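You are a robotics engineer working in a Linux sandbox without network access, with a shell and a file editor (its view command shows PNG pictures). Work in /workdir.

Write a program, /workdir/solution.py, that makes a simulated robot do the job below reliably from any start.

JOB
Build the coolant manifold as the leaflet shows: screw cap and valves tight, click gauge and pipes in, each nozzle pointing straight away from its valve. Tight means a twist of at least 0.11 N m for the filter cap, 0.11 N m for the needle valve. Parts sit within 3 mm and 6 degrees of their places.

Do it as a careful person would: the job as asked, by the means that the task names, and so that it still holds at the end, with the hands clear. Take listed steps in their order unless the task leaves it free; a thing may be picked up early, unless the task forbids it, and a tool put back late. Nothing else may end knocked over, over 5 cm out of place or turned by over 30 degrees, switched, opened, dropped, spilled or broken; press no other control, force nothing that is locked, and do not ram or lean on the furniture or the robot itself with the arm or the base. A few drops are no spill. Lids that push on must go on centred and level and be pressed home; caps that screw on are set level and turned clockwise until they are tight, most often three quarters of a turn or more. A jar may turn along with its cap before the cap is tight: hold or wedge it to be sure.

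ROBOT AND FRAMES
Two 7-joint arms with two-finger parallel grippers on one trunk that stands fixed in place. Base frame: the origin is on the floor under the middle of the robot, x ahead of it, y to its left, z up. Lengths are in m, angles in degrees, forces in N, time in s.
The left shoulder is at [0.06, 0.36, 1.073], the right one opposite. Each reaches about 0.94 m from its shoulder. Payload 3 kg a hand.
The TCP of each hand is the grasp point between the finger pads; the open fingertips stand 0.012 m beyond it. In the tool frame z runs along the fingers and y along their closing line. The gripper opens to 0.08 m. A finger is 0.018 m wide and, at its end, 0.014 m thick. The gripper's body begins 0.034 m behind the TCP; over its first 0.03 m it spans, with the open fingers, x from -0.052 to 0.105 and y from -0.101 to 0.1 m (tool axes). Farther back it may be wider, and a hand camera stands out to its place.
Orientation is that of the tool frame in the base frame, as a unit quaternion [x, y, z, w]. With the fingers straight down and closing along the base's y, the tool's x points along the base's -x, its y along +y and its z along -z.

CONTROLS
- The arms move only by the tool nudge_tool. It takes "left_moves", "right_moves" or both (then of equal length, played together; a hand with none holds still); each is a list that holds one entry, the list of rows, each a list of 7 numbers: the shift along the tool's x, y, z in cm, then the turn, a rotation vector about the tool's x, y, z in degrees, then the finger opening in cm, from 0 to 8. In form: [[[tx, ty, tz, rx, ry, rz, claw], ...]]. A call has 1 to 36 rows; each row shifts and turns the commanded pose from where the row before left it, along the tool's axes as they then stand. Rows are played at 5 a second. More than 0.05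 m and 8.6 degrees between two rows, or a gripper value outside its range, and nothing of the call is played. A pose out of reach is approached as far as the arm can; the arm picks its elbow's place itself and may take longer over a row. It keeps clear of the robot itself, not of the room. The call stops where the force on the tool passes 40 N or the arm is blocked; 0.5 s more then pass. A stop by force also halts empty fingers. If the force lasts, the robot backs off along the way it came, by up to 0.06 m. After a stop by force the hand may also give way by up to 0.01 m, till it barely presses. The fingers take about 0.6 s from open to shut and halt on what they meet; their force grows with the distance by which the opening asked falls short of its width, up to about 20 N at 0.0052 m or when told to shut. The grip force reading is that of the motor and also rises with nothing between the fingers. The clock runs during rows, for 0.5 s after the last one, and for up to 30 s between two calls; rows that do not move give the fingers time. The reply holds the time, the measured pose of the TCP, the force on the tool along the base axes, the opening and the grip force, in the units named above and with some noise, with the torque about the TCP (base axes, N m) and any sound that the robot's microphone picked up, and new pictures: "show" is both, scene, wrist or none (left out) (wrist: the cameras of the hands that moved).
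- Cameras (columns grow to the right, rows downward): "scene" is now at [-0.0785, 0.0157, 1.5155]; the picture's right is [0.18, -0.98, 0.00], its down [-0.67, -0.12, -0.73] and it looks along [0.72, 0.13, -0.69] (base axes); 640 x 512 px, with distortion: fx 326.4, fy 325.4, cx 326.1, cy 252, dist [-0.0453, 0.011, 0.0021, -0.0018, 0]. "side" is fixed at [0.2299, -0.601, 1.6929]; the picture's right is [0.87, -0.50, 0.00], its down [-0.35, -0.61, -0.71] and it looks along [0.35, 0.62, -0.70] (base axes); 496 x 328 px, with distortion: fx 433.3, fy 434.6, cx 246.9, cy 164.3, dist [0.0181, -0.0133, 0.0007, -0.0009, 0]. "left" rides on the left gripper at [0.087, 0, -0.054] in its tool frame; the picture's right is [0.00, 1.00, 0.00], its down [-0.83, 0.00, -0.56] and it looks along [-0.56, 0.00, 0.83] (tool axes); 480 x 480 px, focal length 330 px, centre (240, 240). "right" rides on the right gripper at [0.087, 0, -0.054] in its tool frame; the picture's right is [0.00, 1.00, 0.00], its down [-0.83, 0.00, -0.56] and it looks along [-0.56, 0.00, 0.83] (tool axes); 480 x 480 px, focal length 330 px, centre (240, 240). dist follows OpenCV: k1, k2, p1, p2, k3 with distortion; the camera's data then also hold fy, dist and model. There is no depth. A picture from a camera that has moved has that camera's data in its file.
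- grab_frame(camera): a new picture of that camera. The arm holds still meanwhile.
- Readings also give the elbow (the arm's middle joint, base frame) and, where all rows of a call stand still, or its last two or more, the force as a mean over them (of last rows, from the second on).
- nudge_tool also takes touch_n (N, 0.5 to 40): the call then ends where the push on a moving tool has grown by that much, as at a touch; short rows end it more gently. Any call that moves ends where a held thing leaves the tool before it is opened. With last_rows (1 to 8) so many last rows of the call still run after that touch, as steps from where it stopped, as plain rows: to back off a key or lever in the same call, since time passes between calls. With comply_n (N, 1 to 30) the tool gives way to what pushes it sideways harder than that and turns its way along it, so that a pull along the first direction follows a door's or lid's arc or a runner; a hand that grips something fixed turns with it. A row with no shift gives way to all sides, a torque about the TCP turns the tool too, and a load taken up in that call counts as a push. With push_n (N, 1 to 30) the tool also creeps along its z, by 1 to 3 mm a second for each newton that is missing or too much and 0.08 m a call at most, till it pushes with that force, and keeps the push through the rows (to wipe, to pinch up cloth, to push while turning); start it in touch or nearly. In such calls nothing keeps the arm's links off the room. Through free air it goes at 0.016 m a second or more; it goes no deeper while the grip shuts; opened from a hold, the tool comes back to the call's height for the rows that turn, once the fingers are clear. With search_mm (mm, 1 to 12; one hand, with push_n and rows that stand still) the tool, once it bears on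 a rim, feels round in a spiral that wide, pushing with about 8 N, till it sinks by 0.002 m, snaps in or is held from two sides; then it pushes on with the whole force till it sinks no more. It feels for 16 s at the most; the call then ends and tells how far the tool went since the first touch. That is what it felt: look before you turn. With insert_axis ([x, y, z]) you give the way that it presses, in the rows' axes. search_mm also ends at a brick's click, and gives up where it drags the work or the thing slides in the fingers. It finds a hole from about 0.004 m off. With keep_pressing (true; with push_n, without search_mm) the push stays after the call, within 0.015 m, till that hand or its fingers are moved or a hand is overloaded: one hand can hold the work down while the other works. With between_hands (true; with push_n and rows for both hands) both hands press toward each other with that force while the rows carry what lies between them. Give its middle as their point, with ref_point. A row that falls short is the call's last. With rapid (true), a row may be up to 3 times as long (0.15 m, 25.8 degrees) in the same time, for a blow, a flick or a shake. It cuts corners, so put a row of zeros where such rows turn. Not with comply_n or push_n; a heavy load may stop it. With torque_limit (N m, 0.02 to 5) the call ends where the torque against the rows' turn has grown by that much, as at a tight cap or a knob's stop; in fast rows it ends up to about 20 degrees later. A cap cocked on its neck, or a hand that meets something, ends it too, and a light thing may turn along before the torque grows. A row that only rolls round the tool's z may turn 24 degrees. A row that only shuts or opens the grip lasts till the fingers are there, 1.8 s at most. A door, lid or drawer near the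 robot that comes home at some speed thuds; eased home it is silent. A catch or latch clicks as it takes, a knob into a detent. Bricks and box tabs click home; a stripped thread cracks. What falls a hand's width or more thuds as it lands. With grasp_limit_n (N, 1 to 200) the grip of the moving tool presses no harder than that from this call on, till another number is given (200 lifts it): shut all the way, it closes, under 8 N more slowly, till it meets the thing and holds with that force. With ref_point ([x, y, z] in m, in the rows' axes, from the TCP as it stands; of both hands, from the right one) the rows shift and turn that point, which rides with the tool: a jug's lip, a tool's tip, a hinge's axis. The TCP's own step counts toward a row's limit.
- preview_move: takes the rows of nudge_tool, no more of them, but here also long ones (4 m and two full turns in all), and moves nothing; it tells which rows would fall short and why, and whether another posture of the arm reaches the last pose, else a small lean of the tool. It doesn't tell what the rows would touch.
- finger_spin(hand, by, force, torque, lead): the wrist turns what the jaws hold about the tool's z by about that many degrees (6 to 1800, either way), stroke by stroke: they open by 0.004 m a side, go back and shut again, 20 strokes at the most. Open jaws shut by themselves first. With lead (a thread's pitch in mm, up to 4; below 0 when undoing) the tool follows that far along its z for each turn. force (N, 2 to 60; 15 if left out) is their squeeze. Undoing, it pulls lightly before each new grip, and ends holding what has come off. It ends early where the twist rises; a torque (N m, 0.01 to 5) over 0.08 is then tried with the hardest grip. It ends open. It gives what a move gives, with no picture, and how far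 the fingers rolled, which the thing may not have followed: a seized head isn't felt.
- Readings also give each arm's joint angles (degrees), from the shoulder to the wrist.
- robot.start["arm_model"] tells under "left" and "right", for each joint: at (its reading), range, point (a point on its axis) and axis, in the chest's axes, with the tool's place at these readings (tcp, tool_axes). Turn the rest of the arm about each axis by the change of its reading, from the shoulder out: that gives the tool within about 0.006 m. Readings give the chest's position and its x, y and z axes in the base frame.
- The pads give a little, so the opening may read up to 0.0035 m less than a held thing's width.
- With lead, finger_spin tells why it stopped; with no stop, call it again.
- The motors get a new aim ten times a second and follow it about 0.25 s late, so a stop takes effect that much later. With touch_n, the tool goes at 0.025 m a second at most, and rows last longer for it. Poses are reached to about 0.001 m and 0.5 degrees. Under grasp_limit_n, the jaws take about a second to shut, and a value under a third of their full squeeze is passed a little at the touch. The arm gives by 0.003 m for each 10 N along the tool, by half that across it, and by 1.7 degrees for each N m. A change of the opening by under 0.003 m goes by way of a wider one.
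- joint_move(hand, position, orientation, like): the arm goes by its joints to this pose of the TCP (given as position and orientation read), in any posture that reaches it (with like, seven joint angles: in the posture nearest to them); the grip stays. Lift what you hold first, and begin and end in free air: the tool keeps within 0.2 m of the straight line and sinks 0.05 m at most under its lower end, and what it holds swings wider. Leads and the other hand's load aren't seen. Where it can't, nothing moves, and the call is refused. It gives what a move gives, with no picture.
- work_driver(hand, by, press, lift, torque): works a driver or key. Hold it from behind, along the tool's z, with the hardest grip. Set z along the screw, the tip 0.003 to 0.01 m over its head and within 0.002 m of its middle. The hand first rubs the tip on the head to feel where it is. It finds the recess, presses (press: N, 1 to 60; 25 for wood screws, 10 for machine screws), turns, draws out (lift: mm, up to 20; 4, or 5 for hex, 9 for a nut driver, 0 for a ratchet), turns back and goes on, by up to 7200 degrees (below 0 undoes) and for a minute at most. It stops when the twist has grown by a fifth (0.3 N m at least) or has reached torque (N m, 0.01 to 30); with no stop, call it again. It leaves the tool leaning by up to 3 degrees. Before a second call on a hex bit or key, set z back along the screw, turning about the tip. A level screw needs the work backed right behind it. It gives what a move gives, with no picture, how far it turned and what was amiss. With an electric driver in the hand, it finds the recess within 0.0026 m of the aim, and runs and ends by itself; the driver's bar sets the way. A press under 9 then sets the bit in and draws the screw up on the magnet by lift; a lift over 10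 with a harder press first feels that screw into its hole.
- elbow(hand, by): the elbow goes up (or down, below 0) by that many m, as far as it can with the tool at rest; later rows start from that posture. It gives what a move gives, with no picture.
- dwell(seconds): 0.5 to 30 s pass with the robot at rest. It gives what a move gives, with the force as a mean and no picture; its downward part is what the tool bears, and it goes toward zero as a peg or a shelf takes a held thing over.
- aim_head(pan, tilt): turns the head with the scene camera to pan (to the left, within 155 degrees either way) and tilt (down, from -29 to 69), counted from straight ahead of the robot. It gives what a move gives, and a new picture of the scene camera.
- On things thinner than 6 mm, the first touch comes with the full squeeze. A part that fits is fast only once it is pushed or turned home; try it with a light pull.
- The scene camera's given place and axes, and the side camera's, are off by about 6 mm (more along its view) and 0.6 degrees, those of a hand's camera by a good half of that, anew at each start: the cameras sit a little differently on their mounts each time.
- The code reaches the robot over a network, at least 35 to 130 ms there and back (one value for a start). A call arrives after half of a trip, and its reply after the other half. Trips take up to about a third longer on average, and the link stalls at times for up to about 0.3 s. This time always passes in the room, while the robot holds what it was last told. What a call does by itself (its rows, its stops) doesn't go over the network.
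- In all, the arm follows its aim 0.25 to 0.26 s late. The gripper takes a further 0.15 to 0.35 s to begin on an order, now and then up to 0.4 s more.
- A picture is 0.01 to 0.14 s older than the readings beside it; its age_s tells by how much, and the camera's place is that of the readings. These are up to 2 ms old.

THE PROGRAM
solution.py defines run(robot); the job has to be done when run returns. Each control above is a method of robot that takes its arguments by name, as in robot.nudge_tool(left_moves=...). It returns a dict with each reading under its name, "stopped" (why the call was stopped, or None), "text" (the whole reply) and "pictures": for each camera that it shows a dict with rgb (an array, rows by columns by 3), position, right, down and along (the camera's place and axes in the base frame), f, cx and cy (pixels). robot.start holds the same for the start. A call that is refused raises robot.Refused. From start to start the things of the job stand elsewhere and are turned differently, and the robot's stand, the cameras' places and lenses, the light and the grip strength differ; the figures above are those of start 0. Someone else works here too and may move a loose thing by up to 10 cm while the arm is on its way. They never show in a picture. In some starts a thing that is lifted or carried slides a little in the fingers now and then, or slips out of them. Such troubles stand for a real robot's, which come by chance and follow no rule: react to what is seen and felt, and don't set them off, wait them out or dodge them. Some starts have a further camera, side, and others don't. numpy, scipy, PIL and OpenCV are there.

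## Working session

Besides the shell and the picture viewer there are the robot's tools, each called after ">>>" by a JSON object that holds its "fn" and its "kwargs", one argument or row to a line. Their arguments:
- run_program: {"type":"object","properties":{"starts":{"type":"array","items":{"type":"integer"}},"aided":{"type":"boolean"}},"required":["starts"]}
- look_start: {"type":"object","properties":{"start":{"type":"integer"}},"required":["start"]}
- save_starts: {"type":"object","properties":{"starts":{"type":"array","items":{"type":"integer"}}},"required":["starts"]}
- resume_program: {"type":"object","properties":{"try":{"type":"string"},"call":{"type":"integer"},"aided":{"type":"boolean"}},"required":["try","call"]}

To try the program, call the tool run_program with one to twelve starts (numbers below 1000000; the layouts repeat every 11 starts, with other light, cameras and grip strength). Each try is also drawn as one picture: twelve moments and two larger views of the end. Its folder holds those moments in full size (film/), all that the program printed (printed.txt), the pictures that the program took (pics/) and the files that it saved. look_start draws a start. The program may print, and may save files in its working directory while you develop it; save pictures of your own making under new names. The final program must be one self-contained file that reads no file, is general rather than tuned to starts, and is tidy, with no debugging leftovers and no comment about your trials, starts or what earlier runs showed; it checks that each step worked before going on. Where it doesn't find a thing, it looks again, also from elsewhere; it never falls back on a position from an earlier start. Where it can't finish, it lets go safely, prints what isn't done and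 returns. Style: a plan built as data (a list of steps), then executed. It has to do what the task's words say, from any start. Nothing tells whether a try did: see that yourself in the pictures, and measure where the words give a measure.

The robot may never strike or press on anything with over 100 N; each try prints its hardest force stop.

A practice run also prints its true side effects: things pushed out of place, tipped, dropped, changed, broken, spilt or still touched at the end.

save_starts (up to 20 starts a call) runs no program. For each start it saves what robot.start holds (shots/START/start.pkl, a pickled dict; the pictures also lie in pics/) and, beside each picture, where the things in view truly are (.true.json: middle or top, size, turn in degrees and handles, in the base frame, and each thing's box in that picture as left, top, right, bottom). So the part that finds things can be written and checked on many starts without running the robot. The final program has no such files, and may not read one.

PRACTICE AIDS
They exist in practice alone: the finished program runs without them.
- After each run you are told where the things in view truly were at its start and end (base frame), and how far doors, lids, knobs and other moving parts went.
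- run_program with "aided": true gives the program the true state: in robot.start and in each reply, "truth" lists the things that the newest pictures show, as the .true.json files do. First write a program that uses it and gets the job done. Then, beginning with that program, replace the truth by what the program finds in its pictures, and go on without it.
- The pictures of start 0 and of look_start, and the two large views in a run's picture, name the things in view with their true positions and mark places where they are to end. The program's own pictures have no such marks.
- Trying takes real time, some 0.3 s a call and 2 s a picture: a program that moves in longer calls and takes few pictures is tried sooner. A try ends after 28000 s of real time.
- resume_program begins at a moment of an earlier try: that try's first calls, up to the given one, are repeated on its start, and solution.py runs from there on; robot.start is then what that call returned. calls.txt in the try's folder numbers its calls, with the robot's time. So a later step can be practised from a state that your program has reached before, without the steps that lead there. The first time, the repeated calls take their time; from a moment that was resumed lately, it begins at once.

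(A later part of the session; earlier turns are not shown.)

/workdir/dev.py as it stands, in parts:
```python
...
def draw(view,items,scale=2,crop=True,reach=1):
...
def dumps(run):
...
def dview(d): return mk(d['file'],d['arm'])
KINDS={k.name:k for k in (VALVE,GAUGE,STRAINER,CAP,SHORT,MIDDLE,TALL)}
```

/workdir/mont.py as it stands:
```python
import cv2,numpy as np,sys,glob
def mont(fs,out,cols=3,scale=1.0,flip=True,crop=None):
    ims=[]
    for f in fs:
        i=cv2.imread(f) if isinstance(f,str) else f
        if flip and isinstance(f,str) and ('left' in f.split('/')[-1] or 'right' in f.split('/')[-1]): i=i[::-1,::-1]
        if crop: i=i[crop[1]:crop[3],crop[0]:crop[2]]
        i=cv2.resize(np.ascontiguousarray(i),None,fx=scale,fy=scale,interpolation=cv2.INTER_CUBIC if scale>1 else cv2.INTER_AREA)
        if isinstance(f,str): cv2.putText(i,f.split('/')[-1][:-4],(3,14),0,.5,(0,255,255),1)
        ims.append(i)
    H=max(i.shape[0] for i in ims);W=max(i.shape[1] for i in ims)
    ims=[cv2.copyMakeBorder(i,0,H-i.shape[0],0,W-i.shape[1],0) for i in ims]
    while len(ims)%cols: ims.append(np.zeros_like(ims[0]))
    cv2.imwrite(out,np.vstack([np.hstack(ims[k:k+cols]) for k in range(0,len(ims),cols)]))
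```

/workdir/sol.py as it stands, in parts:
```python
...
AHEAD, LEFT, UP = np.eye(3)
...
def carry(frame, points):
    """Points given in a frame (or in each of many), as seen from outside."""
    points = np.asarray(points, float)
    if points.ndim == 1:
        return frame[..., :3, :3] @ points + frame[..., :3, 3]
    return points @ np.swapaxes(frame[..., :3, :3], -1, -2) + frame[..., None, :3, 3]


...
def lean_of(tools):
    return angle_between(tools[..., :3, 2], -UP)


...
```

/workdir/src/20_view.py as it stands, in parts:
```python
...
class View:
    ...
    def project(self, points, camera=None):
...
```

>>> {"fn": "run_program", "kwargs": {
  "starts": [22,24,25,26,27,28,29,32]
}}

```text
start 22: the program ran to its end; ended at 1180 s after 373 calls; force stops 0; side effects: none; picture: runs/015_start22/film.png
truly, at the start (base frame, m): manifold block middle [0.812, 0.05, 0.759], turned -175.0 degrees; gauze strainer middle [0.706, 0.13, 0.764], turned -93.0 degrees; filter cap middle [0.628, -0.117, 0.756], turned -142.0 degrees; pressure gauge middle [0.867, 0.367, 0.766], turned 159.0 degrees; needle valve middle [0.606, 0.369, 0.758], turned -80.0 degrees; short nozzle pipe middle [0.834, -0.161, 0.784], turned 90.0 degrees; needle valve middle [0.745, 0.214, 0.758], turned -138.0 degrees; middle nozzle pipe middle [0.842, -0.205, 0.797], turned 116.0 degrees; needle valve middle [0.664, 0.127, 0.758], turned -8.0 degrees; tall nozzle pipe middle [0.824, -0.103, 0.809], turned 101.0 degrees; valve holder middle [0.715, 0.41, 0.75], turned -90.0 degrees; pipe holder middle [0.81, -0.161, 0.753], turned -79.0 degrees
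truly, at the end (base frame, m): manifold block middle [0.696, 0.045, 0.759], turned -153.0 degrees; gauze strainer middle [0.763, 0.079, 0.77], turned -94.0 degrees; filter cap middle [0.762, 0.079, 0.786], turned -139.0 degrees; pressure gauge middle [0.718, 0.056, 0.784], turned -155.0 degrees; needle valve middle [0.603, -0.021, 0.779], turned -70.0 degrees; short nozzle pipe middle [0.684, 0.073, 0.788], turned 147.0 degrees; needle valve middle [0.645, 0.0, 0.779], turned -135.0 degrees; middle nozzle pipe middle [0.619, 0.053, 0.8], turned -155.0 degrees; needle valve middle [0.687, 0.021, 0.779], turned -22.0 degrees; tall nozzle pipe middle [0.577, 0.032, 0.813], turned -154.0 degrees
  setback: the short nozzle pipe doesn't go into its hole
  setback: the short nozzle pipe doesn't go into its hole
  setback: the right arm stopped: stopped in row 7 (right hand): the held thing left the tool
Not right: the short nozzle pipe has clicked in 57 degrees askew

start 24: the program ran to its end; ended at 1155 s after 370 calls; force stops 0; side effects: none; picture: runs/015_start24/film.png
truly, at the start (base frame, m): manifold block middle [0.832, 0.109, 0.759], turned 176.0 degrees; gauze strainer middle [0.623, 0.033, 0.764], turned -80.0 degrees; filter cap middle [0.653, -0.202, 0.756], turned -8.0 degrees; pressure gauge middle [0.69, 0.196, 0.766], turned -127.0 degrees; needle valve middle [0.624, 0.511, 0.758], turned 42.0 degrees; short nozzle pipe middle [0.844, -0.048, 0.784], turned 116.0 degrees; needle valve middle [0.743, 0.271, 0.758], turned 70.0 degrees; middle nozzle pipe middle [0.871, -0.084, 0.797], turned 142.0 degrees; needle valve middle [0.653, 0.455, 0.758], turned 44.0 degrees; tall nozzle pipe middle [0.81, 0.0, 0.809],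 turned 126.0 degrees; valve holder middle [0.715, 0.41, 0.75], turned -90.0 degrees; pipe holder middle [0.823, -0.059, 0.753], turned -54.0 degrees
truly, at the end (base frame, m): manifold block middle [0.639, 0.004, 0.759], turned 92.0 degrees; gauze strainer middle [0.641, -0.071, 0.77], turned 131.0 degrees; filter cap middle [0.641, -0.071, 0.786], turned -21.0 degrees; pressure gauge middle [0.64, -0.021, 0.784], turned 90.0 degrees; needle valve middle [0.618, 0.116, 0.779], turned -128.0 degrees; short nozzle pipe middle [0.68, 0.025, 0.788], turned 94.0 degrees; needle valve middle [0.621, 0.022, 0.779], turned 75.0 degrees; middle nozzle pipe middle [0.679, 0.07, 0.8], turned 91.0 degrees; needle valve middle [0.62, 0.069, 0.779], turned 14.0 degrees; tall nozzle pipe middle [0.677, 0.117, 0.813], turned 91.0 degrees
  setback: the right arm stopped: stopped in row 9 (right hand): the held thing left the tool
  setback: the left arm stopped: stopped in row 15 (left hand): the held thing left the tool

start 25: the program ran to its end; ended at 1599 s after 616 calls; force stops 0; side effects: none; picture: runs/015_start25/film.png
truly, at the start (base frame, m): manifold block middle [0.8, 0.18, 0.759], turned 31.0 degrees; gauze strainer middle [0.607, -0.288, 0.764], turned 23.0 degrees; filter cap middle [0.677, -0.052, 0.756], turned -157.0 degrees; pressure gauge middle [0.741, 0.487, 0.754], turned 16.0 degrees; needle valve middle [0.618, 0.167, 0.758], turned 151.0 degrees; short nozzle pipe middle [0.824, -0.15, 0.784], turned 60.0 degrees; needle valve middle [0.721, 0.015, 0.758], turned -173.0 degrees; middle nozzle pipe middle [0.809, -0.192, 0.797], turned 85.0 degrees; needle valve middle [0.838, 0.422, 0.758], turned -77.0 degrees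; tall nozzle pipe middle [0.845, -0.094, 0.809], turned 70.0 degrees; pipe holder middle [0.803, -0.138, 0.753], turned -110.0 degrees; valve holder middle [0.669, 0.435, 0.75], turned -105.0 degrees
truly, at the end (base frame, m): manifold block middle [0.693, 0.116, 0.759], turned -137.0 degrees; gauze strainer middle [0.748, 0.167, 0.77], turned -35.0 degrees; filter cap middle [0.747, 0.167, 0.786], turned -150.0 degrees; pressure gauge middle [0.711, 0.133, 0.784], turned -138.0 degrees; needle valve middle [0.657, 0.059, 0.779], turned 154.0 degrees; short nozzle pipe middle [0.651, 0.133, 0.788], turned -136.0 degrees; needle valve middle [0.691, 0.09, 0.779], turned -170.0 degrees; middle nozzle pipe middle [0.732, -0.327, 0.749], turned 69.0 degrees; needle valve middle [0.622, 0.027, 0.779], turned -87.0 degrees; tall nozzle pipe middle [0.845, -0.094, 0.809], turned 70.0 degrees
  setback: the right arm stopped: stopped in row 8 (right hand): the held thing left the tool
  setback: the right arm stopped: stopped in row 1 (right hand): the held thing left the tool
Not done: click the middle pipe in; click the tall pipe in

start 26: the program ran to its end; ended at 1100 s after 338 calls; force stops 0; side effects: none; picture: runs/015_start26/film.png
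truly, at the start (base frame, m): manifold block middle [0.728, 0.068, 0.759], turned 4.0 degrees; gauze strainer middle [0.648, -0.119, 0.764], turned 104.0 degrees; filter cap middle [0.608, -0.24, 0.756], turned -135.0 degrees; pressure gauge middle [0.605, 0.437, 0.766], turned 54.0 degrees; needle valve middle [0.848, 0.314, 0.758], turned -81.0 degrees; short nozzle pipe middle [0.834, -0.177, 0.784], turned 56.0 degrees; needle valve middle [0.773, 0.142, 0.758], turned 139.0 degrees; middle nozzle pipe middle [0.816, -0.218, 0.797], turned 81.0 degrees; needle valve middle [0.789, 0.276, 0.758], turned 162.0 degrees; tall nozzle pipe middle [0.859, -0.124, 0.809], turned 66.0 degrees; valve holder middle [0.715, 0.41, 0.75], turned -90.0 degrees; pipe holder middle [0.814, -0.164, 0.753], turned -114.0 degrees
truly, at the end (base frame, m): manifold block middle [0.646, 0.069, 0.759], turned 89.0 degrees; gauze strainer middle [0.645, -0.007, 0.77], turned 102.0 degrees; filter cap middle [0.645, -0.006, 0.786], turned -130.0 degrees; pressure gauge middle [0.646, 0.044, 0.784], turned 89.0 degrees; needle valve middle [0.629, 0.181, 0.779], turned -34.0 degrees; short nozzle pipe middle [0.687, 0.087, 0.788], turned 91.0 degrees; needle valve middle [0.628, 0.087, 0.779], turned 145.0 degrees; middle nozzle pipe middle [0.688, 0.134, 0.8], turned 89.0 degrees; needle valve middle [0.629, 0.134, 0.779], turned 166.0 degrees; tall nozzle pipe middle [0.688, 0.18, 0.813], turned 88.0 degrees

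start 27: the program ran to its end; ended at 37 s after 18 calls; force stops 0; side effects: none; picture: runs/015_start27/film.png
truly, at the start (base frame, m): manifold block middle [0.568, -0.491, 0.759], turned -138.0 degrees; gauze strainer middle [0.653, -0.541, 0.764], turned -110.0 degrees; filter cap middle [0.364, -0.544, 0.756], turned -75.0 degrees; pressure gauge middle [0.901, -0.134, 0.766], turned -32.0 degrees; needle valve middle [0.53, -0.295, 0.758], turned -35.0 degrees; short nozzle pipe middle [0.438, -0.7, 0.784], turned 48.0 degrees; needle valve middle [0.602, -0.262, 0.758], turned -37.0 degrees; middle nozzle pipe middle [0.414, -0.738, 0.797], turned 73.0 degrees; needle valve middle [0.559, -0.375, 0.758], turned -153.0 degrees; tall nozzle pipe middle [0.47, -0.65, 0.809], turned 58.0 degrees; pipe holder middle [0.42, -0.684, 0.753], turned -122.0 degrees
truly, at the end (base frame, m): manifold block middle [0.568, -0.491, 0.759], turned -138.0 degrees; gauze strainer middle [0.653, -0.541, 0.764], turned -110.0 degrees; filter cap middle [0.364, -0.544, 0.756], turned -75.0 degrees; pressure gauge middle [0.901, -0.134, 0.766], turned -32.0 degrees; needle valve middle [0.53, -0.295, 0.758], turned -35.0 degrees; short nozzle pipe middle [0.438, -0.7, 0.784], turned 48.0 degrees; needle valve middle [0.602, -0.262, 0.758], turned -37.0 degrees; middle nozzle pipe middle [0.414, -0.738, 0.797], turned 73.0 degrees; needle valve middle [0.559, -0.375, 0.758], turned -153.0 degrees; tall nozzle pipe middle [0.47, -0.65, 0.809], turned 58.0 degrees
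  setback: the table is not in sight
  setback: the table is not in sight
  setback: the table is not in sight
  setback: the table is not in sight
  setback: the table is not in sight
  setback: the table is not in sight
Not done: put the strainer into the neck; screw the filter cap on; screw the first valve in; screw the second valve in; screw the third valve in; click the gauge in; click the short pipe in; click the middle pipe in; click the tall pipe in

start 28: the program ran to its end; ended at 1593 s after 553 calls; force stops 0; side effects: none; picture: runs/015_start28/film.png
truly, at the start (base frame, m): manifold block middle [0.819, 0.23, 0.759], turned -3.0 degrees; gauze strainer middle [0.8, 0.11, 0.764], turned -111.0 degrees; filter cap middle [0.676, -0.212, 0.756], turned -61.0 degrees; pressure gauge middle [0.8, 0.636, 0.766], turned 129.0 degrees; needle valve middle [0.595, 0.381, 0.758], turned -175.0 degrees; short nozzle pipe middle [0.897, -0.022, 0.784], turned 93.0 degrees; needle valve middle [0.626, 0.076, 0.758], turned 5.0 degrees; middle nozzle pipe middle [0.908, -0.065, 0.797], turned 118.0 degrees; needle valve middle [0.647, 0.348, 0.758], turned -8.0 degrees; tall nozzle pipe middle [0.885, 0.036, 0.809], turned 103.0 degrees; valve holder middle [0.715, 0.46, 0.75], turned -90.0 degrees
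truly, at the end (base frame, m): manifold block middle [0.692, 0.148, 0.759], turned 106.0 degrees; gauze strainer middle [0.712, 0.076, 0.77], turned -110.0 degrees; filter cap middle [0.712, 0.076, 0.786], turned 129.0 degrees; pressure gauge middle [0.698, 0.124, 0.784], turned 107.0 degrees; needle valve middle [0.644, 0.252, 0.779], turned -154.0 degrees; short nozzle pipe middle [0.896, -0.014, 0.784], turned 113.0 degrees; needle valve middle [0.67, 0.161, 0.779], turned 17.0 degrees; middle nozzle pipe middle [0.908, -0.065, 0.797], turned 118.0 degrees; needle valve middle [0.657, 0.206, 0.779], turned -45.0 degrees; tall nozzle pipe middle [0.885, 0.036, 0.809], turned 103.0 degrees
  setback: the right arm stopped: stopped in row 8 (right hand): the held thing left the tool
  setback: the short nozzle pipe is not to be found
  setback: the short nozzle pipe is not to be found
  setback: the short nozzle pipe is not to be found
  setback: the short nozzle pipe is not to be found
  setback: the short nozzle pipe is not to be found
Not done: click the short pipe in; click the middle pipe in; click the tall pipe in

start 29: the program ran to its end; ended at 276 s after 92 calls; force stops 0; side effects: none; picture: runs/015_start29/film.png
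truly, at the start (base frame, m): manifold block middle [0.893, 0.128, 0.759], turned 103.0 degrees; gauze strainer middle [0.641, 0.205, 0.764], turned -109.0 degrees; filter cap middle [0.721, 0.075, 0.756], turned -150.0 degrees; pressure gauge middle [0.757, 0.554, 0.766], turned 15.0 degrees; needle valve middle [0.654, 0.36, 0.758], turned -93.0 degrees; short nozzle pipe middle [0.798, -0.194, 0.784], turned 43.0 degrees; needle valve middle [0.741, 0.252, 0.758], turned 143.0 degrees; middle nozzle pipe middle [0.772, -0.23, 0.797], turned 68.0 degrees; needle valve middle [0.622, 0.003, 0.758], turned -89.0 degrees; tall nozzle pipe middle [0.835, -0.147, 0.809], turned 53.0 degrees; valve holder middle [0.765, 0.41, 0.75], turned -90.0 degrees
truly, at the end (base frame, m): manifold block middle [0.801, 0.1, 0.759], turned 105.0 degrees; gauze strainer middle [0.641, 0.205, 0.764], turned -109.0 degrees; filter cap middle [0.721, 0.075, 0.756], turned -150.0 degrees; pressure gauge middle [0.757, 0.554, 0.766], turned 15.0 degrees; needle valve middle [0.654, 0.36, 0.758], turned -93.0 degrees; short nozzle pipe middle [0.798, -0.194, 0.784], turned 43.0 degrees; needle valve middle [0.741, 0.252, 0.758], turned 143.0 degrees; middle nozzle pipe middle [0.772, -0.23, 0.797], turned 68.0 degrees; needle valve middle [0.622, 0.003, 0.758], turned -89.0 degrees; tall nozzle pipe middle [0.835, -0.147, 0.809], turned 53.0 degrees
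  setback: there is no way to bring the block within reach
  setback: there is no way to bring the block within reach
  setback: there is no way to bring the block within reach
  setback: there is no way to bring the block within reach
  setback: there is no way to bring the block within reach
  setback: there is no way to bring the block within reach
Not done: put the strainer into the neck; screw the filter cap on; screw the first valve in; screw the second valve in; screw the third valve in; click the gauge in; click the short pipe in; click the middle pipe in; click the tall pipe in

start 32: the program ran to its end; ended at 1331 s after 413 calls; force stops 0; side effects: none; picture: runs/015_start32/film.png
truly, at the start (base frame, m): manifold block middle [0.81, 0.129, 0.759], turned 89.0 degrees; gauze strainer middle [0.697, 0.1, 0.764], turned 64.0 degrees; filter cap middle [0.746, -0.274, 0.756], turned -28.0 degrees; pressure gauge middle [0.646, 0.173, 0.766], turned 17.0 degrees; needle valve middle [0.591, 0.402, 0.758], turned -16.0 degrees; short nozzle pipe middle [0.781, -0.143, 0.784], turned 87.0 degrees; needle valve middle [0.788, 0.563, 0.749], turned -37.0 degrees; middle nozzle pipe middle [0.787, -0.187, 0.797], turned 112.0 degrees; needle valve middle [0.679, 0.306, 0.749], turned 128.0 degrees; tall nozzle pipe middle [0.775, -0.084, 0.809], turned 97.0 degrees; valve holder middle [0.742, 0.431, 0.75], turned -120.0 degrees
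truly, at the end (base frame, m): manifold block middle [0.607, -0.032, 0.759], turned 91.0 degrees; gauze strainer middle [0.609, -0.107, 0.77], turned 65.0 degrees; filter cap middle [0.609, -0.106, 0.786], turned -6.0 degrees; pressure gauge middle [0.607, -0.056, 0.784], turned 91.0 degrees; needle valve middle [0.587, 0.033, 0.779], turned -7.0 degrees; short nozzle pipe middle [0.647, -0.012, 0.788], turned 93.0 degrees; needle valve middle [0.586, 0.08, 0.779], turned 113.0 degrees; middle nozzle pipe middle [0.646, 0.035, 0.8], turned 91.0 degrees; needle valve middle [0.588, -0.014, 0.779], turned 75.0 degrees; tall nozzle pipe middle [0.645, 0.082, 0.813], turned 91.0 degrees
  setback: the middle nozzle pipe doesn't go into its hole
  setback: the middle nozzle pipe doesn't go into its hole
  setback: the middle nozzle pipe doesn't go into its hole
  setback: the middle nozzle pipe doesn't go into its hole
  setback: the middle nozzle pipe doesn't go into its hole
```

```bash
cd /workdir; f(){ awk "/$2/{f=1} f" runs/015_start$1/log.txt | grep -v " go \| block \|feel\|elbow\|ELBOW" | cut -c1-${4:-125} | head -$3; }; echo == 22; f 22 "Done: click the gauge" 48; echo == 32; f 32 "Done: click the short" 50
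```

```text
== 22
1072 Done: click the gauge in
1097 calibrate right 3 3
1111 short nozzle pipe 0.661 [810.2 -161.9 746.1 y0.6 t0.2] [810.4 -161.9 746.1 y1.0 t0.2]
1115 short nozzle pipe 0.702 [810.4 -161.5 746.3 y0.4 t0.2] [810.2 -161.9 746.1 y0.6 t0.2]
1115 grasp 2.38 right 20 True 0.0072
1124 closed 0.647 0.0073 38.9 [0.8, -0.1, 0.0] 0.0305
1139 held 0.513 0.647 [0.0, 0.0, -1.3] 0
1152 down 29.7
1177 press None [-0.71, 1.24, 7.46] 
1177 searched 25.9 : [0.0017, 0.004, -0.0037] che
1177 in 25.9 
1180 held 0.465 0.647 [2.2, 0.7, -1.2] 5.47
1180 foot [2.6367, -4.9389, 5.3295]
1192 held 0.567 0.647 [0.2, -0.5, -4.6] 3.31
1207 held 0.49 0.647 [0.0, 0.0, 0.2] 0
1212 held 0.493 0.647 [0.0, -0.1, -0.9] 1.21e-06
1217 held 0.58 0.647 [-0.0, -0.0, -1.0] 1.48e-06
1222 held 0.569 0.647 [-0.0, -0.0, -1.2] 8.54e-07
1227 held 0.548 0.647 [-0.0, -0.0, 0.1] 0
1232 held 0.581 0.647 [-0.0, 0.0, 0.0] 1.21e-06
1252 held 0.576 0.647 [-0.0, -0.1, -3.0] 0
1263 down 25.3
1269 press None [-0.86, 0.42, 6.37] 
1296 press None [-0.61, 1.21, 7.4] 
1296 searched 21.1 : [0.0003, 0.0037, -0.0041] ch
1296 in 21.1 
1308 held 0.455 0.647 [0.0, 0.0, -0.1] 0
1323 held 0.608 0.647 [-27.9, 0.1, 14.0] 32.8
1331 held 0.608 0.647 [-0.0, 0.0, 0.0] 0
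1337 held 0.623 0.647 [-0.0, -0.0, 0.0] 1.21e-06
1343 held 0.634 0.647 [-0.0, -0.0, -0.0] 0
1350 held 0.595 0.647 [-0.0, -0.0, 0.2] 1.21e-06
1354 SETBACK the right arm stopped: stopped in row 7 (right hand): the held thing left the tool; the commanded pose is now th
1376 short nozzle pipe 0.496 [678.9 -432.6 746.6 y-142.7 t90.0] [672.8 -425.0 1087.9 y46.0 t70.0]
1393 short nozzle pipe 0.509 [679.2 -432.7 746.6 y-141.1 t90.0] [678.9 -432.6 746.6 y-142.7 t90.0]
1400 short nozzle pipe 0.616 [678.7 -431.5 751.7 y-141.0 t95.1] [679.2 -432.7 746.6 y-141.1 t90.0]
1400 grasp 3.68 right 50 False 0.0072
1409 closed 0.649 0.0064 38.7 [1.3, -0.4, -0.0] 9.2e-05
1422 held 0.63 0.649 [0.0, 0.0, -0.0] 0
1436 down 16.8
1441 press stopped in row 10 (right hand): it sank and bears again, or is held from two sides; the commanded pose is now the 
1441 searched 10.3 : [-0.0018, 0.0, -0.0064] ches
1441 in 10.3 snap
1448 check 0.533 [671.6 52.8 751.7 y59.4 t0.0] [671.6 52.7 750.0 y86.8 t0.0]
1448 off 0.00169 -57.4
1448 Done: click the short pipe in
1455 middle nozzle pipe 0.662 [820.7 -215.7 746.4 y26.1 t0.3] [821.4 -215.7 746.4 y26.0 t0.3]
1461 middle nozzle pipe 0.718 [820.3 -215.5 746.4 y25.4 t0.5] [820.7 -215.7 746.4 y26.1 t0.3]
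== 32
1333 Done: click the short pipe in
1342 middle nozzle pipe 0.645 [764.6 -196.3 746.3 y23.0 t0.3] [764.7 -196.7 746.3 y22.8 t0.3]
1347 middle nozzle pipe 0.75 [764.7 -196.4 746.5 y22.7 t0.2] [764.6 -196.3 746.3 y23.0 t0.3]
1347 grasp 6.63e-05 right 0 True 0.0072
1358 closed 0.729 0.0072 40.6 [0.4, 0.0, 0.0] 0.00302
1372 held 0.699 0.729 [0.0, -0.0, 0.2] 0
1379 down 29.2
1409 press None [0.61, -0.06, 7.43] 
1409 searched 27.4 : [0.0, -0.0005, -0.0015] ches
1409 in 27.4 
1411 held 0.702 0.729 [-0.0, 0.2, 0.0] 0
1411 foot [-1.4517, -0.0533, 2.608]
1421 held 0.703 0.729 [0.0, 0.3, -1.9] 1.21e-06
1427 held 0.722 0.729 [-0.0, 0.0, -0.8] 0
1439 down 28.3
1444 press None [0.08, -0.72, 6.45] 
1471 press None [0.56, -0.25, 7.41] 
1471 searched 26.6 : [0.0009, -0.0018, -0.0016] c
1471 in 26.6 
1473 held 0.693 0.729 [-0.0, 0.0, -2.3] 0
1473 foot [-3.1852, -0.2369, 5.6373]
1482 held 0.68 0.729 [-0.0, -0.1, -1.3] 8.54e-07
1489 held 0.706 0.729 [-0.0, -0.1, -1.8] 0
1495 down 27.1
1501 press None [-0.2, 0.16, 6.17] 
1532 press None [0.37, 0.04, 7.52] 
1532 searched 26.1 : [-0.0004, -0.0005, -0.0008]
1532 in 26.1 
1534 held 0.628 0.729 [-0.0, -0.1, 0.2] 0
1534 foot [-2.3631, -0.0918, 3.9135]
1545 held 0.629 0.729 [-0.0, -0.0, -0.5] 0
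1552 held 0.701 0.729 [-0.0, -0.0, -3.2] 0
1565 down 26.9
1571 press None [-0.46, -0.2, 6.17] 
1601 press None [0.5, -0.02, 7.52] 
1601 searched 25.8 : [0.0005, -0.004, -0.001] che
1601 in 25.8 
1603 held 0.639 0.729 [-0.0, 0.2, 0.6] 0
1603 foot [-2.6694, -0.1918, 4.2289]
1615 held 0.616 0.729 [0.0, 0.1, -0.7] 0
1622 held 0.665 0.729 [-0.0, 0.1, -2.7] 0
1628 down 27.8
1634 press None [-0.97, -0.86, 6.45] 
1663 press None [0.42, -0.17, 7.36] 
1663 searched 23.9 : [0.0038, -0.0025, -0.0035] c
1663 in 23.9 
1664 held 0.516 0.729 [-0.0, -0.0, 2.7] 8.54e-07
1664 foot [-2.2356, -0.0891, 3.4192]
1676 held 0.767 0.729 [-20.6, -0.1, 9.5] 15.4
1684 held 0.782 0.729 [0.0, -0.0, 0.1] 0
```

```bash
cd /workdir && cat > t7.py <<'E'
from dev import *
ims=[]
def zoom(v,sh,F,c,r=45,s=4):
    im=draw(v,[(sh,F)],scale=s,crop=False)[::-1,::-1]; p=(v.project(c)*s).astype(int); 
    im=cv2.copyMakeBorder(im,r*s,r*s,r*s,r*s,0)
    return np.ascontiguousarray(im[p[1]:p[1]+2*r*s,p[0]+r*s//4:p[0]+2*r*s-r*s//4][::-1,::-1])
for run,kind,idx in (('015_start32','middle',(0,1,2,4,5)),('015_start22','short',(0,1,2,9,10))):
    D=[d for d in dumps('runs/'+run) if kind in d['kind']]
    for i in idx:
        d=D[i]; v=dview(d); k=KINDS[d['kind']]; F=v.tool@d['frame']
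        print(run,d['tag'],d['file'][-14:],lean_of(v.tool).round(0),(d['frame'][:3,3]*1000).round(1),(F[:3,3]*1000).round(1))
        ims.append(zoom(v,k.shape,F,carry(F,UP*.012)))
im=np.vstack([np.hstack(ims[:5]),np.hstack(ims[5:])]); cv2.imwrite('/tmp/a.png',im)
E
python3 t7.py
```

```text
015_start32 closed /358_right.png 0.0 [ 3.1 -0.  90.9] [ 764.4 -195.8  746.5]
015_start32 held /361_right.png 0.0 [ 2.8  0.  90.9] [622.6  33.3 787.7]
015_start32 held /366_right.png 1.0 [ 2.8  0.  90.9] [623.7  33.  767.4]
015_start32 held /372_right.png 1.0 [ 3.8  0.3 90.1] [622.7  34.4 791.3]
015_start32 held /382_right.png 2.0 [ 3.8  0.3 90.1] [625.3  33.3 766.6]
015_start22 closed /272_right.png 20.0 [24.9 -0.  62.4] [ 810.6 -161.9  746.3]
015_start22 held /276_right.png 19.0 [24.2 -0.1 62.7] [670.3  55.  788.8]
015_start22 held /286_right.png 20.0 [24.6 -0.1 63.9] [671.3  59.9 765.9]
015_start22 held /302_right.png 12.0 [25.4 -0.  64.7] [ 688.2 -414.1 1017.7]
015_start22 held /304_right.png 26.0 [25.4 -0.  64.7] [668.7  54.6 788.5]
```

View /tmp/a.png

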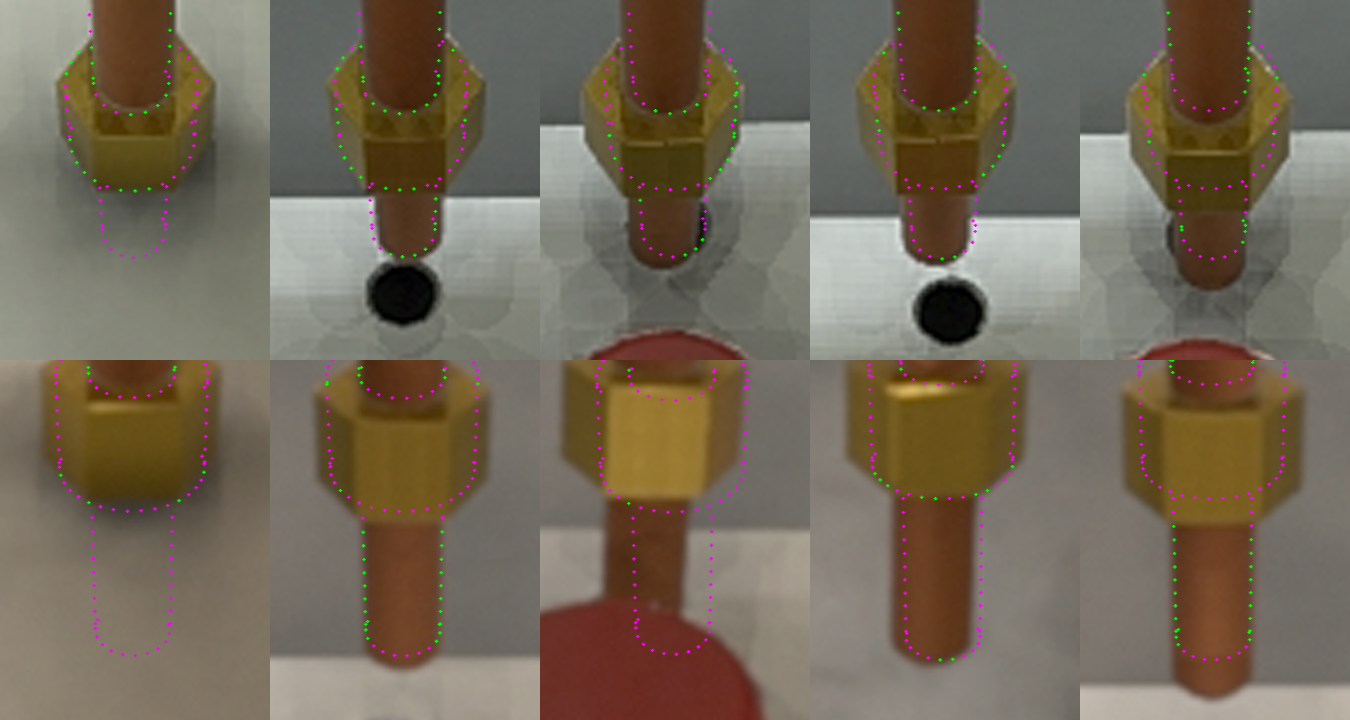

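```bash
cd /workdir; wc -l src/*.py; cat src/00_head.py src/05_debug.py src/10_arm.py
```

```text
  109 src/00_head.py
   16 src/05_debug.py
  187 src/10_arm.py
  174 src/15_shapes.py
  301 src/20_view.py
   26 src/25_plan.py
  407 src/30_bench.py
  250 src/40_scout.py
  387 src/50_build.py
 1857 total
"""Builds the coolant manifold of the leaflet with two arms and their hand cameras.

Lengths are in metres and angles in degrees. A pose is a 4 x 4 matrix in the base frame.
"""
import contextlib
import itertools
import math
from collections import namedtuple

import cv2
import numpy as np
from scipy import ndimage
from scipy.optimize import least_squares
from scipy.spatial.transform import Rotation

MM = 0.001
AHEAD, LEFT, UP = np.eye(3)
TABLE_Z = 0.74
TABLE_SIZE = (0.70, 1.20)


class Setback(Exception):
    """A step did not work; the robot can look again and try once more."""


# ---------------------------------------------------------------- geometry

def unit(v):
    v = np.asarray(v, float)
    return v / np.maximum(np.linalg.norm(v, axis=-1, keepdims=True), 1e-12)


def wrap(angle):
    return (angle + 180.0) % 360.0 - 180.0


def ramp(value, low, high):
    return np.clip((value - low) / (high - low), 0.0, 1.0)


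def heading(v):
    v = np.asarray(v)
    return np.degrees(np.arctan2(v[..., 1], v[..., 0]))


def toward(angle):
    a = np.radians(angle)
    return np.stack([np.cos(a), np.sin(a), np.zeros_like(a)], -1)


def turn(axis, angle):
    """Rotation matrices about an axis, for one angle or many."""
    vector = np.radians(angle)[..., None] * np.asarray(axis, float)
    return Rotation.from_rotvec(vector.reshape(-1, 3)).as_matrix().reshape(vector.shape[:-1] + (3, 3))


def pose(place=(0, 0, 0), axes=np.eye(3)):
    place, axes = np.asarray(place, float), np.asarray(axes, float)
    out = np.zeros(np.broadcast_shapes(place.shape[:-1], axes.shape[:-2]) + (4, 4))
    out[..., :3, :3], out[..., :3, 3], out[..., 3, 3] = axes, place, 1
    return out


def inverse(frame):
    axes = np.swapaxes(frame[..., :3, :3], -1, -2)
    return pose(-(axes @ frame[..., :3, 3:])[..., 0], axes)


def carry(frame, points):
    """Points given in a frame (or in each of many), as seen from outside."""
    points = np.asarray(points, float)
    if points.ndim == 1:
        return frame[..., :3, :3] @ points + frame[..., :3, 3]
    return points @ np.swapaxes(frame[..., :3, :3], -1, -2) + frame[..., None, :3, 3]


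def shifted(frame, shift):
    return pose(frame[..., :3, 3] + shift, frame[..., :3, :3])


def raised(frame, height):
    return shifted(frame, UP * max(0.0, height - frame[2, 3]))


def combinations(*values):
    return [grid.ravel() for grid in np.meshgrid(*(np.asarray(v, float) for v in values), indexing="ij")]


def angle_between(a, b):
    return np.degrees(np.arccos(np.clip(np.sum(unit(a) * unit(b), -1), -1, 1)))


def swing(a, b):
    """The shortest rotation that takes direction a to direction b."""
    return turn(unit(np.cross(a, b)), angle_between(a, b))


def hand_axes(yaw, lean=0.0, lean_to=None):
    """Fingers down with the camera facing yaw, then leaning toward lean_to (or yaw)."""
    side = toward(np.asarray(yaw if lean_to is None else lean_to, float) - 90.0)
    return turn(side, np.asarray(lean, float)) @ turn(UP, np.asarray(yaw, float)) @ np.diag([-1.0, 1.0, -1.0])


def split_axes(axes):
    """The inverse of hand_axes: the lean as a rotation vector, and the yaw."""
    lean = swing(-UP, axes[:3, 2])
    return Rotation.from_matrix(lean).as_rotvec(), float(heading(-(lean.T @ axes[:3, 0])))


import pickle as _pickle, time as _time
_T0 = _time.time()
def log(*items):
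    out = []
    for i in items:
        if isinstance(i, np.ndarray) and i.shape == (4, 4):
            out.append("[%.1f %.1f %.1f y%.1f t%.1f]" % (*(i[:3, 3] * 1000), heading(i[:3, 0]), angle_between(i[:3, 2], UP)))
        elif isinstance(i, (float, np.floating)): out.append("%.3g" % i)
        elif isinstance(i, np.ndarray): out.append(str(i.round(4).tolist()))
        else: out.append(" ".join(str(i).split()))
    with open("log.txt", "a") as f: f.write("%4d %s\n" % (_time.time() - _T0, " ".join(out)))
def dump(tag, arm, part, frame, view):
    with open("dump.pkl", "ab") as f:
        _pickle.dump(dict(tag=tag, side=arm.side, kind=part.kind.name, frame=frame, tool=view.tool, given=view.given, mount=arm.mount, gap=view.gap, sunk=part.sunk), f)


# ---------------------------------------------------------------- the arms

CAMERA_MOUNT = pose([0.087, 0, -0.054], np.array([[0, -0.8264, -0.5631], [1, 0, 0], [0, -0.5631, 0.8264]]))
OPEN = 80 * MM


class Kinematics:
    """Tells which poses an arm reaches with its elbow up, and how easily."""

    def __init__(self, start, side):
        model = start["arm_model"][side]
        chest = pose(start["chest position"], np.array(start["chest axes"]).T)
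        self.rest = np.array(model["at"], float)
        self.limits = np.array(model["range"], float)
        self.points = carry(chest, model["point"])
        self.axes = unit(model["axis"]) @ chest[:3, :3].T
        u, _, v = np.linalg.svd(np.array(model["tool_axes"]).T)
        self.tool = chest @ pose(model["tcp"], u @ v)
        self.shoulder = self.points[0]
        self.roll_sign = np.sign(self.axes[6, 2])

    def bearing(self, place):
        return heading(place - self.shoulder)

    def forward(self, joints):
        frame = pose(np.zeros((len(joints), 3)))
        points, axes = [], []
        for point, axis, change in zip(self.points, self.axes, (joints - self.rest).T):
            points.append(carry(frame, point))
            axes.append(frame[:, :3, :3] @ axis)
            spin = turn(axis, change)
            frame = frame @ pose(point - spin @ point, spin)
        return frame @ self.tool, np.stack(points, 1), np.stack(axes, 1)

    def roll(self, yaw, place):
        """The yaw with the whole turns that the wrist's range asks for."""
        middle = self.bearing(place) + self.roll_sign * self.limits[6].mean()
        return middle + wrap(yaw - middle)

    def solve(self, goals):
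        """Joint angles for each goal, and whether they reach it."""
        place = goals[:, :3, 3]
        bearing = self.bearing(place)
        level = swing(goals[:, :3, 2], -UP) @ goals[:, :3, :3]
        joints = np.tile([0.0, 30.0, 0.0, 100.0, 0.0, 50.0, 0.0], (len(goals), 1))
        joints[:, 0] = bearing * np.sign(self.axes[0, 2])
        joints[:, 6] = self.roll_sign * (self.roll(heading(-level[:, :, 0]), place) - bearing)
        ease = np.array([1.0, 1.0, 0.3, 1.0, 1.0, 1.0, 1.0])
        for _ in range(25):
            joints = np.clip(joints, self.limits[:, 0] + 3, self.limits[:, 1] - 3)
            tool, points, axes = self.forward(joints)
            twist = Rotation.from_matrix(goals[:, :3, :3] @ np.swapaxes(tool[:, :3, :3], 1, 2)).as_rotvec()
            miss = np.concatenate([place - tool[:, :3, 3], 0.3 * twist], 1)
            jac = np.concatenate([np.cross(axes, tool[:, None, :3, 3] - points), 0.3 * axes], 2)
            weighted = jac * ease[:, None]
            step = weighted @ np.linalg.solve(np.swapaxes(jac, 1, 2) @ weighted + 2e-4 * np.eye(6), miss[..., None])
            step = np.degrees(step[..., 0])
            joints = joints + step / np.maximum(1, np.abs(step).max(1, keepdims=True) / 20)
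        return joints, np.linalg.norm(miss, axis=1) < 1 * MM, points

    def strain(self, goals, room_needed=6.0):
        """0 for an easy pose, about 1 near a limit or with the elbow over the shoulder, infinite out of reach."""
        goals = np.asarray(goals).reshape(-1, 4, 4)
        strain = np.full(len(goals), np.inf)
        off_wrist = goals[:, :3, 3] - 0.207 * goals[:, :3, 2] - self.shoulder
        near = np.flatnonzero(np.linalg.norm(off_wrist, axis=1) < 0.81)
        if len(near):
            joints, reached, points = self.solve(goals[near])
            room = np.minimum(joints - self.limits[:, 0], self.limits[:, 1] - joints)
            stretch = np.linalg.norm(points[:, 4] - self.shoulder, axis=1)
            cost = (np.clip(1 - room / 30, 0, 1) ** 2).sum(1) + np.clip((stretch - 0.66) / 0.05, 0, None) ** 2
            cost += (joints[:, 2] / 90) ** 2 + (joints[:, 4] / 90) ** 2 + 1.5 * ramp(joints[:, 1], 14, 2) ** 2
            strain[near] = np.where(reached & (stretch < 0.711) & (room.min(1) > room_needed), cost, np.inf)
        return strain


class Arm:
    """Moves one hand and keeps track of its readings."""

    def __init__(self, robot, side):
        self.robot, self.side = robot, side
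        self.model = Kinematics(robot.start, side)
        self.mount = CAMERA_MOUNT.copy()
        self.opening = OPEN
        self.heard = ""
        self.missed = []
        self.note(robot.start)

    def note(self, reply):
        side = self.side
        self.reply = reply
        self.tool = pose(reply[side + "_position"], Rotation.from_quat(reply[side + "_orientation"]).as_matrix())
        self.width, self.joints = reply[side + "_width"], np.array(reply[side + "_joint angles"])
        self.force = np.array(reply.get(side + "_mean force", reply[side + "_force"]))
        self.heard += " " + str(reply.get("heard", ""))
        return reply

    def play(self, rows, **options):
        """Plays rows; returns why they were stopped, or None."""
        for first in range(0, len(rows), 36):
            reply = self.note(self.robot.nudge_tool(**{self.side + "_moves": [rows[first:first + 36]]}, **options))
            if reply["stopped"]:
                return reply["stopped"]
            if self.side + " hand out of reach" in reply["text"]:
                log("REACH", self.joints.round(), self.model.solve(self.tool[None])[0][0].round(), reply["text"].split("out of reach")[1][:200])
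                self.missed.append(self.tool)
                return "out of reach"
        return None

    def still(self, count):
        return [[0.0] * 6 + [float(self.opening * 100)] for _ in range(count)]

    def between(self, start, goal, step, twist=8.0):
        """Poses on the straight way to the goal, rolling the way round that the wrist allows."""
        (lean0, yaw0), (lean1, yaw1) = split_axes(start), split_axes(goal)
        roll = self.model.roll(yaw1, goal[:3, 3]) - self.model.roll(yaw0, start[:3, 3])
        if abs(wrap(roll)) < 12:
            roll = wrap(roll)
        span = math.hypot(np.degrees(np.linalg.norm(lean1 - lean0)), roll)
        count = max(1, math.ceil(np.linalg.norm(goal[:3, 3] - start[:3, 3]) / step), math.ceil(span * 1.15 / twist))
        share = np.arange(1, count + 1)[:, None] / count
        axes = Rotation.from_rotvec(lean0 + share * (lean1 - lean0)).as_matrix() @ hand_axes(yaw0 + share[:, 0] * roll)
        return pose(start[:3, 3] + share * (goal[:3, 3] - start[:3, 3]), axes)

    def rows(self, way, step, twist=8.0):
        rows, last = [], self.tool
        for goal in way:
            for point in self.between(last, goal, step, twist):
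                change = inverse(last) @ point
                spin = np.degrees(Rotation.from_matrix(change[:3, :3]).as_rotvec())
                rows.append([float(v) for v in (*change[:3, 3] * 100, *spin, self.opening * 100)])
                last = point
        return rows

    def move(self, *way, step=0.035, twist=8.0, **options):
        """Goes through the poses in turn and comes to rest."""
        stopped = self.play(self.rows(way, step, twist) + self.still(2), **options)
        if stopped:
            raise Setback("the %s arm stopped: %s" % (self.side, stopped))

    def settle(self, goal, within=0.6 * MM, tries=6):
        """Corrects the pose until it reads right."""
        for _ in range(tries):
            miss = goal[:3, 3] - self.tool[:3, 3]
            twist = np.degrees(Rotation.from_matrix(goal[:3, :3].T @ self.tool[:3, :3]).magnitude())
            if np.linalg.norm(miss * [1, 1, 0.6]) < within and twist < 0.8:
                return
            self.move(goal, step=0.01)

    def aloft(self, goal, distance):
        """An upright pose high above the table, on the way out to a goal."""
        place = self.model.shoulder + distance * toward(self.model.bearing(goal[:3, 3]))
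        return pose(place * [1, 1, 0] + 1.03 * UP, hand_axes(split_axes(goal)[1]))

    def twist(self, goal):
        """How far the elbow has swung out of its usual place, where that takes reach from a goal."""
        return abs(self.joints[2]) if self.model.solve(goal[None])[0][0, 1] > 12 else 0.0

    def raise_elbow(self):
        self.note(self.robot.elbow(hand=self.side, by=0.15))
        log("ELBOW", self.joints.round(), self.reply["stopped"], self.reply["t"])

    def swing_to(self, goal):
        """Goes through free air by the joints, into the usual posture; where that is refused, in a straight line."""
        try:
            self.note(self.robot.joint_move(hand=self.side, position=goal[:3, 3].tolist(),
                                            orientation=Rotation.from_matrix(goal[:3, :3]).as_quat().tolist(),
                                            like=self.model.solve(goal[None])[0][0].tolist()))
        except self.robot.Refused as why:
            log("REFUSED", why)
            self.move(goal)
        log("   go swing", self.joints.round(), self.reply["stopped"], self.reply["t"])

    def doubt(self, tools):
        """A cost for poses like those at which the arm has fallen short."""
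        return sum(5.0 * ((np.linalg.norm((tools - miss)[:, :3, 3] * [1, 1, 0.4], axis=1) < 0.025)
                          & (np.abs(tools - miss)[:, :3, :3].max((1, 2)) < 0.3)) for miss in self.missed)

    def grip(self, opening):
        self.opening = min(opening, OPEN)
        self.play(self.still(2))
        return self.width

    def look(self):
        return View(self.robot.grab_frame(camera=self.side)["pictures"][self.side], self)
```

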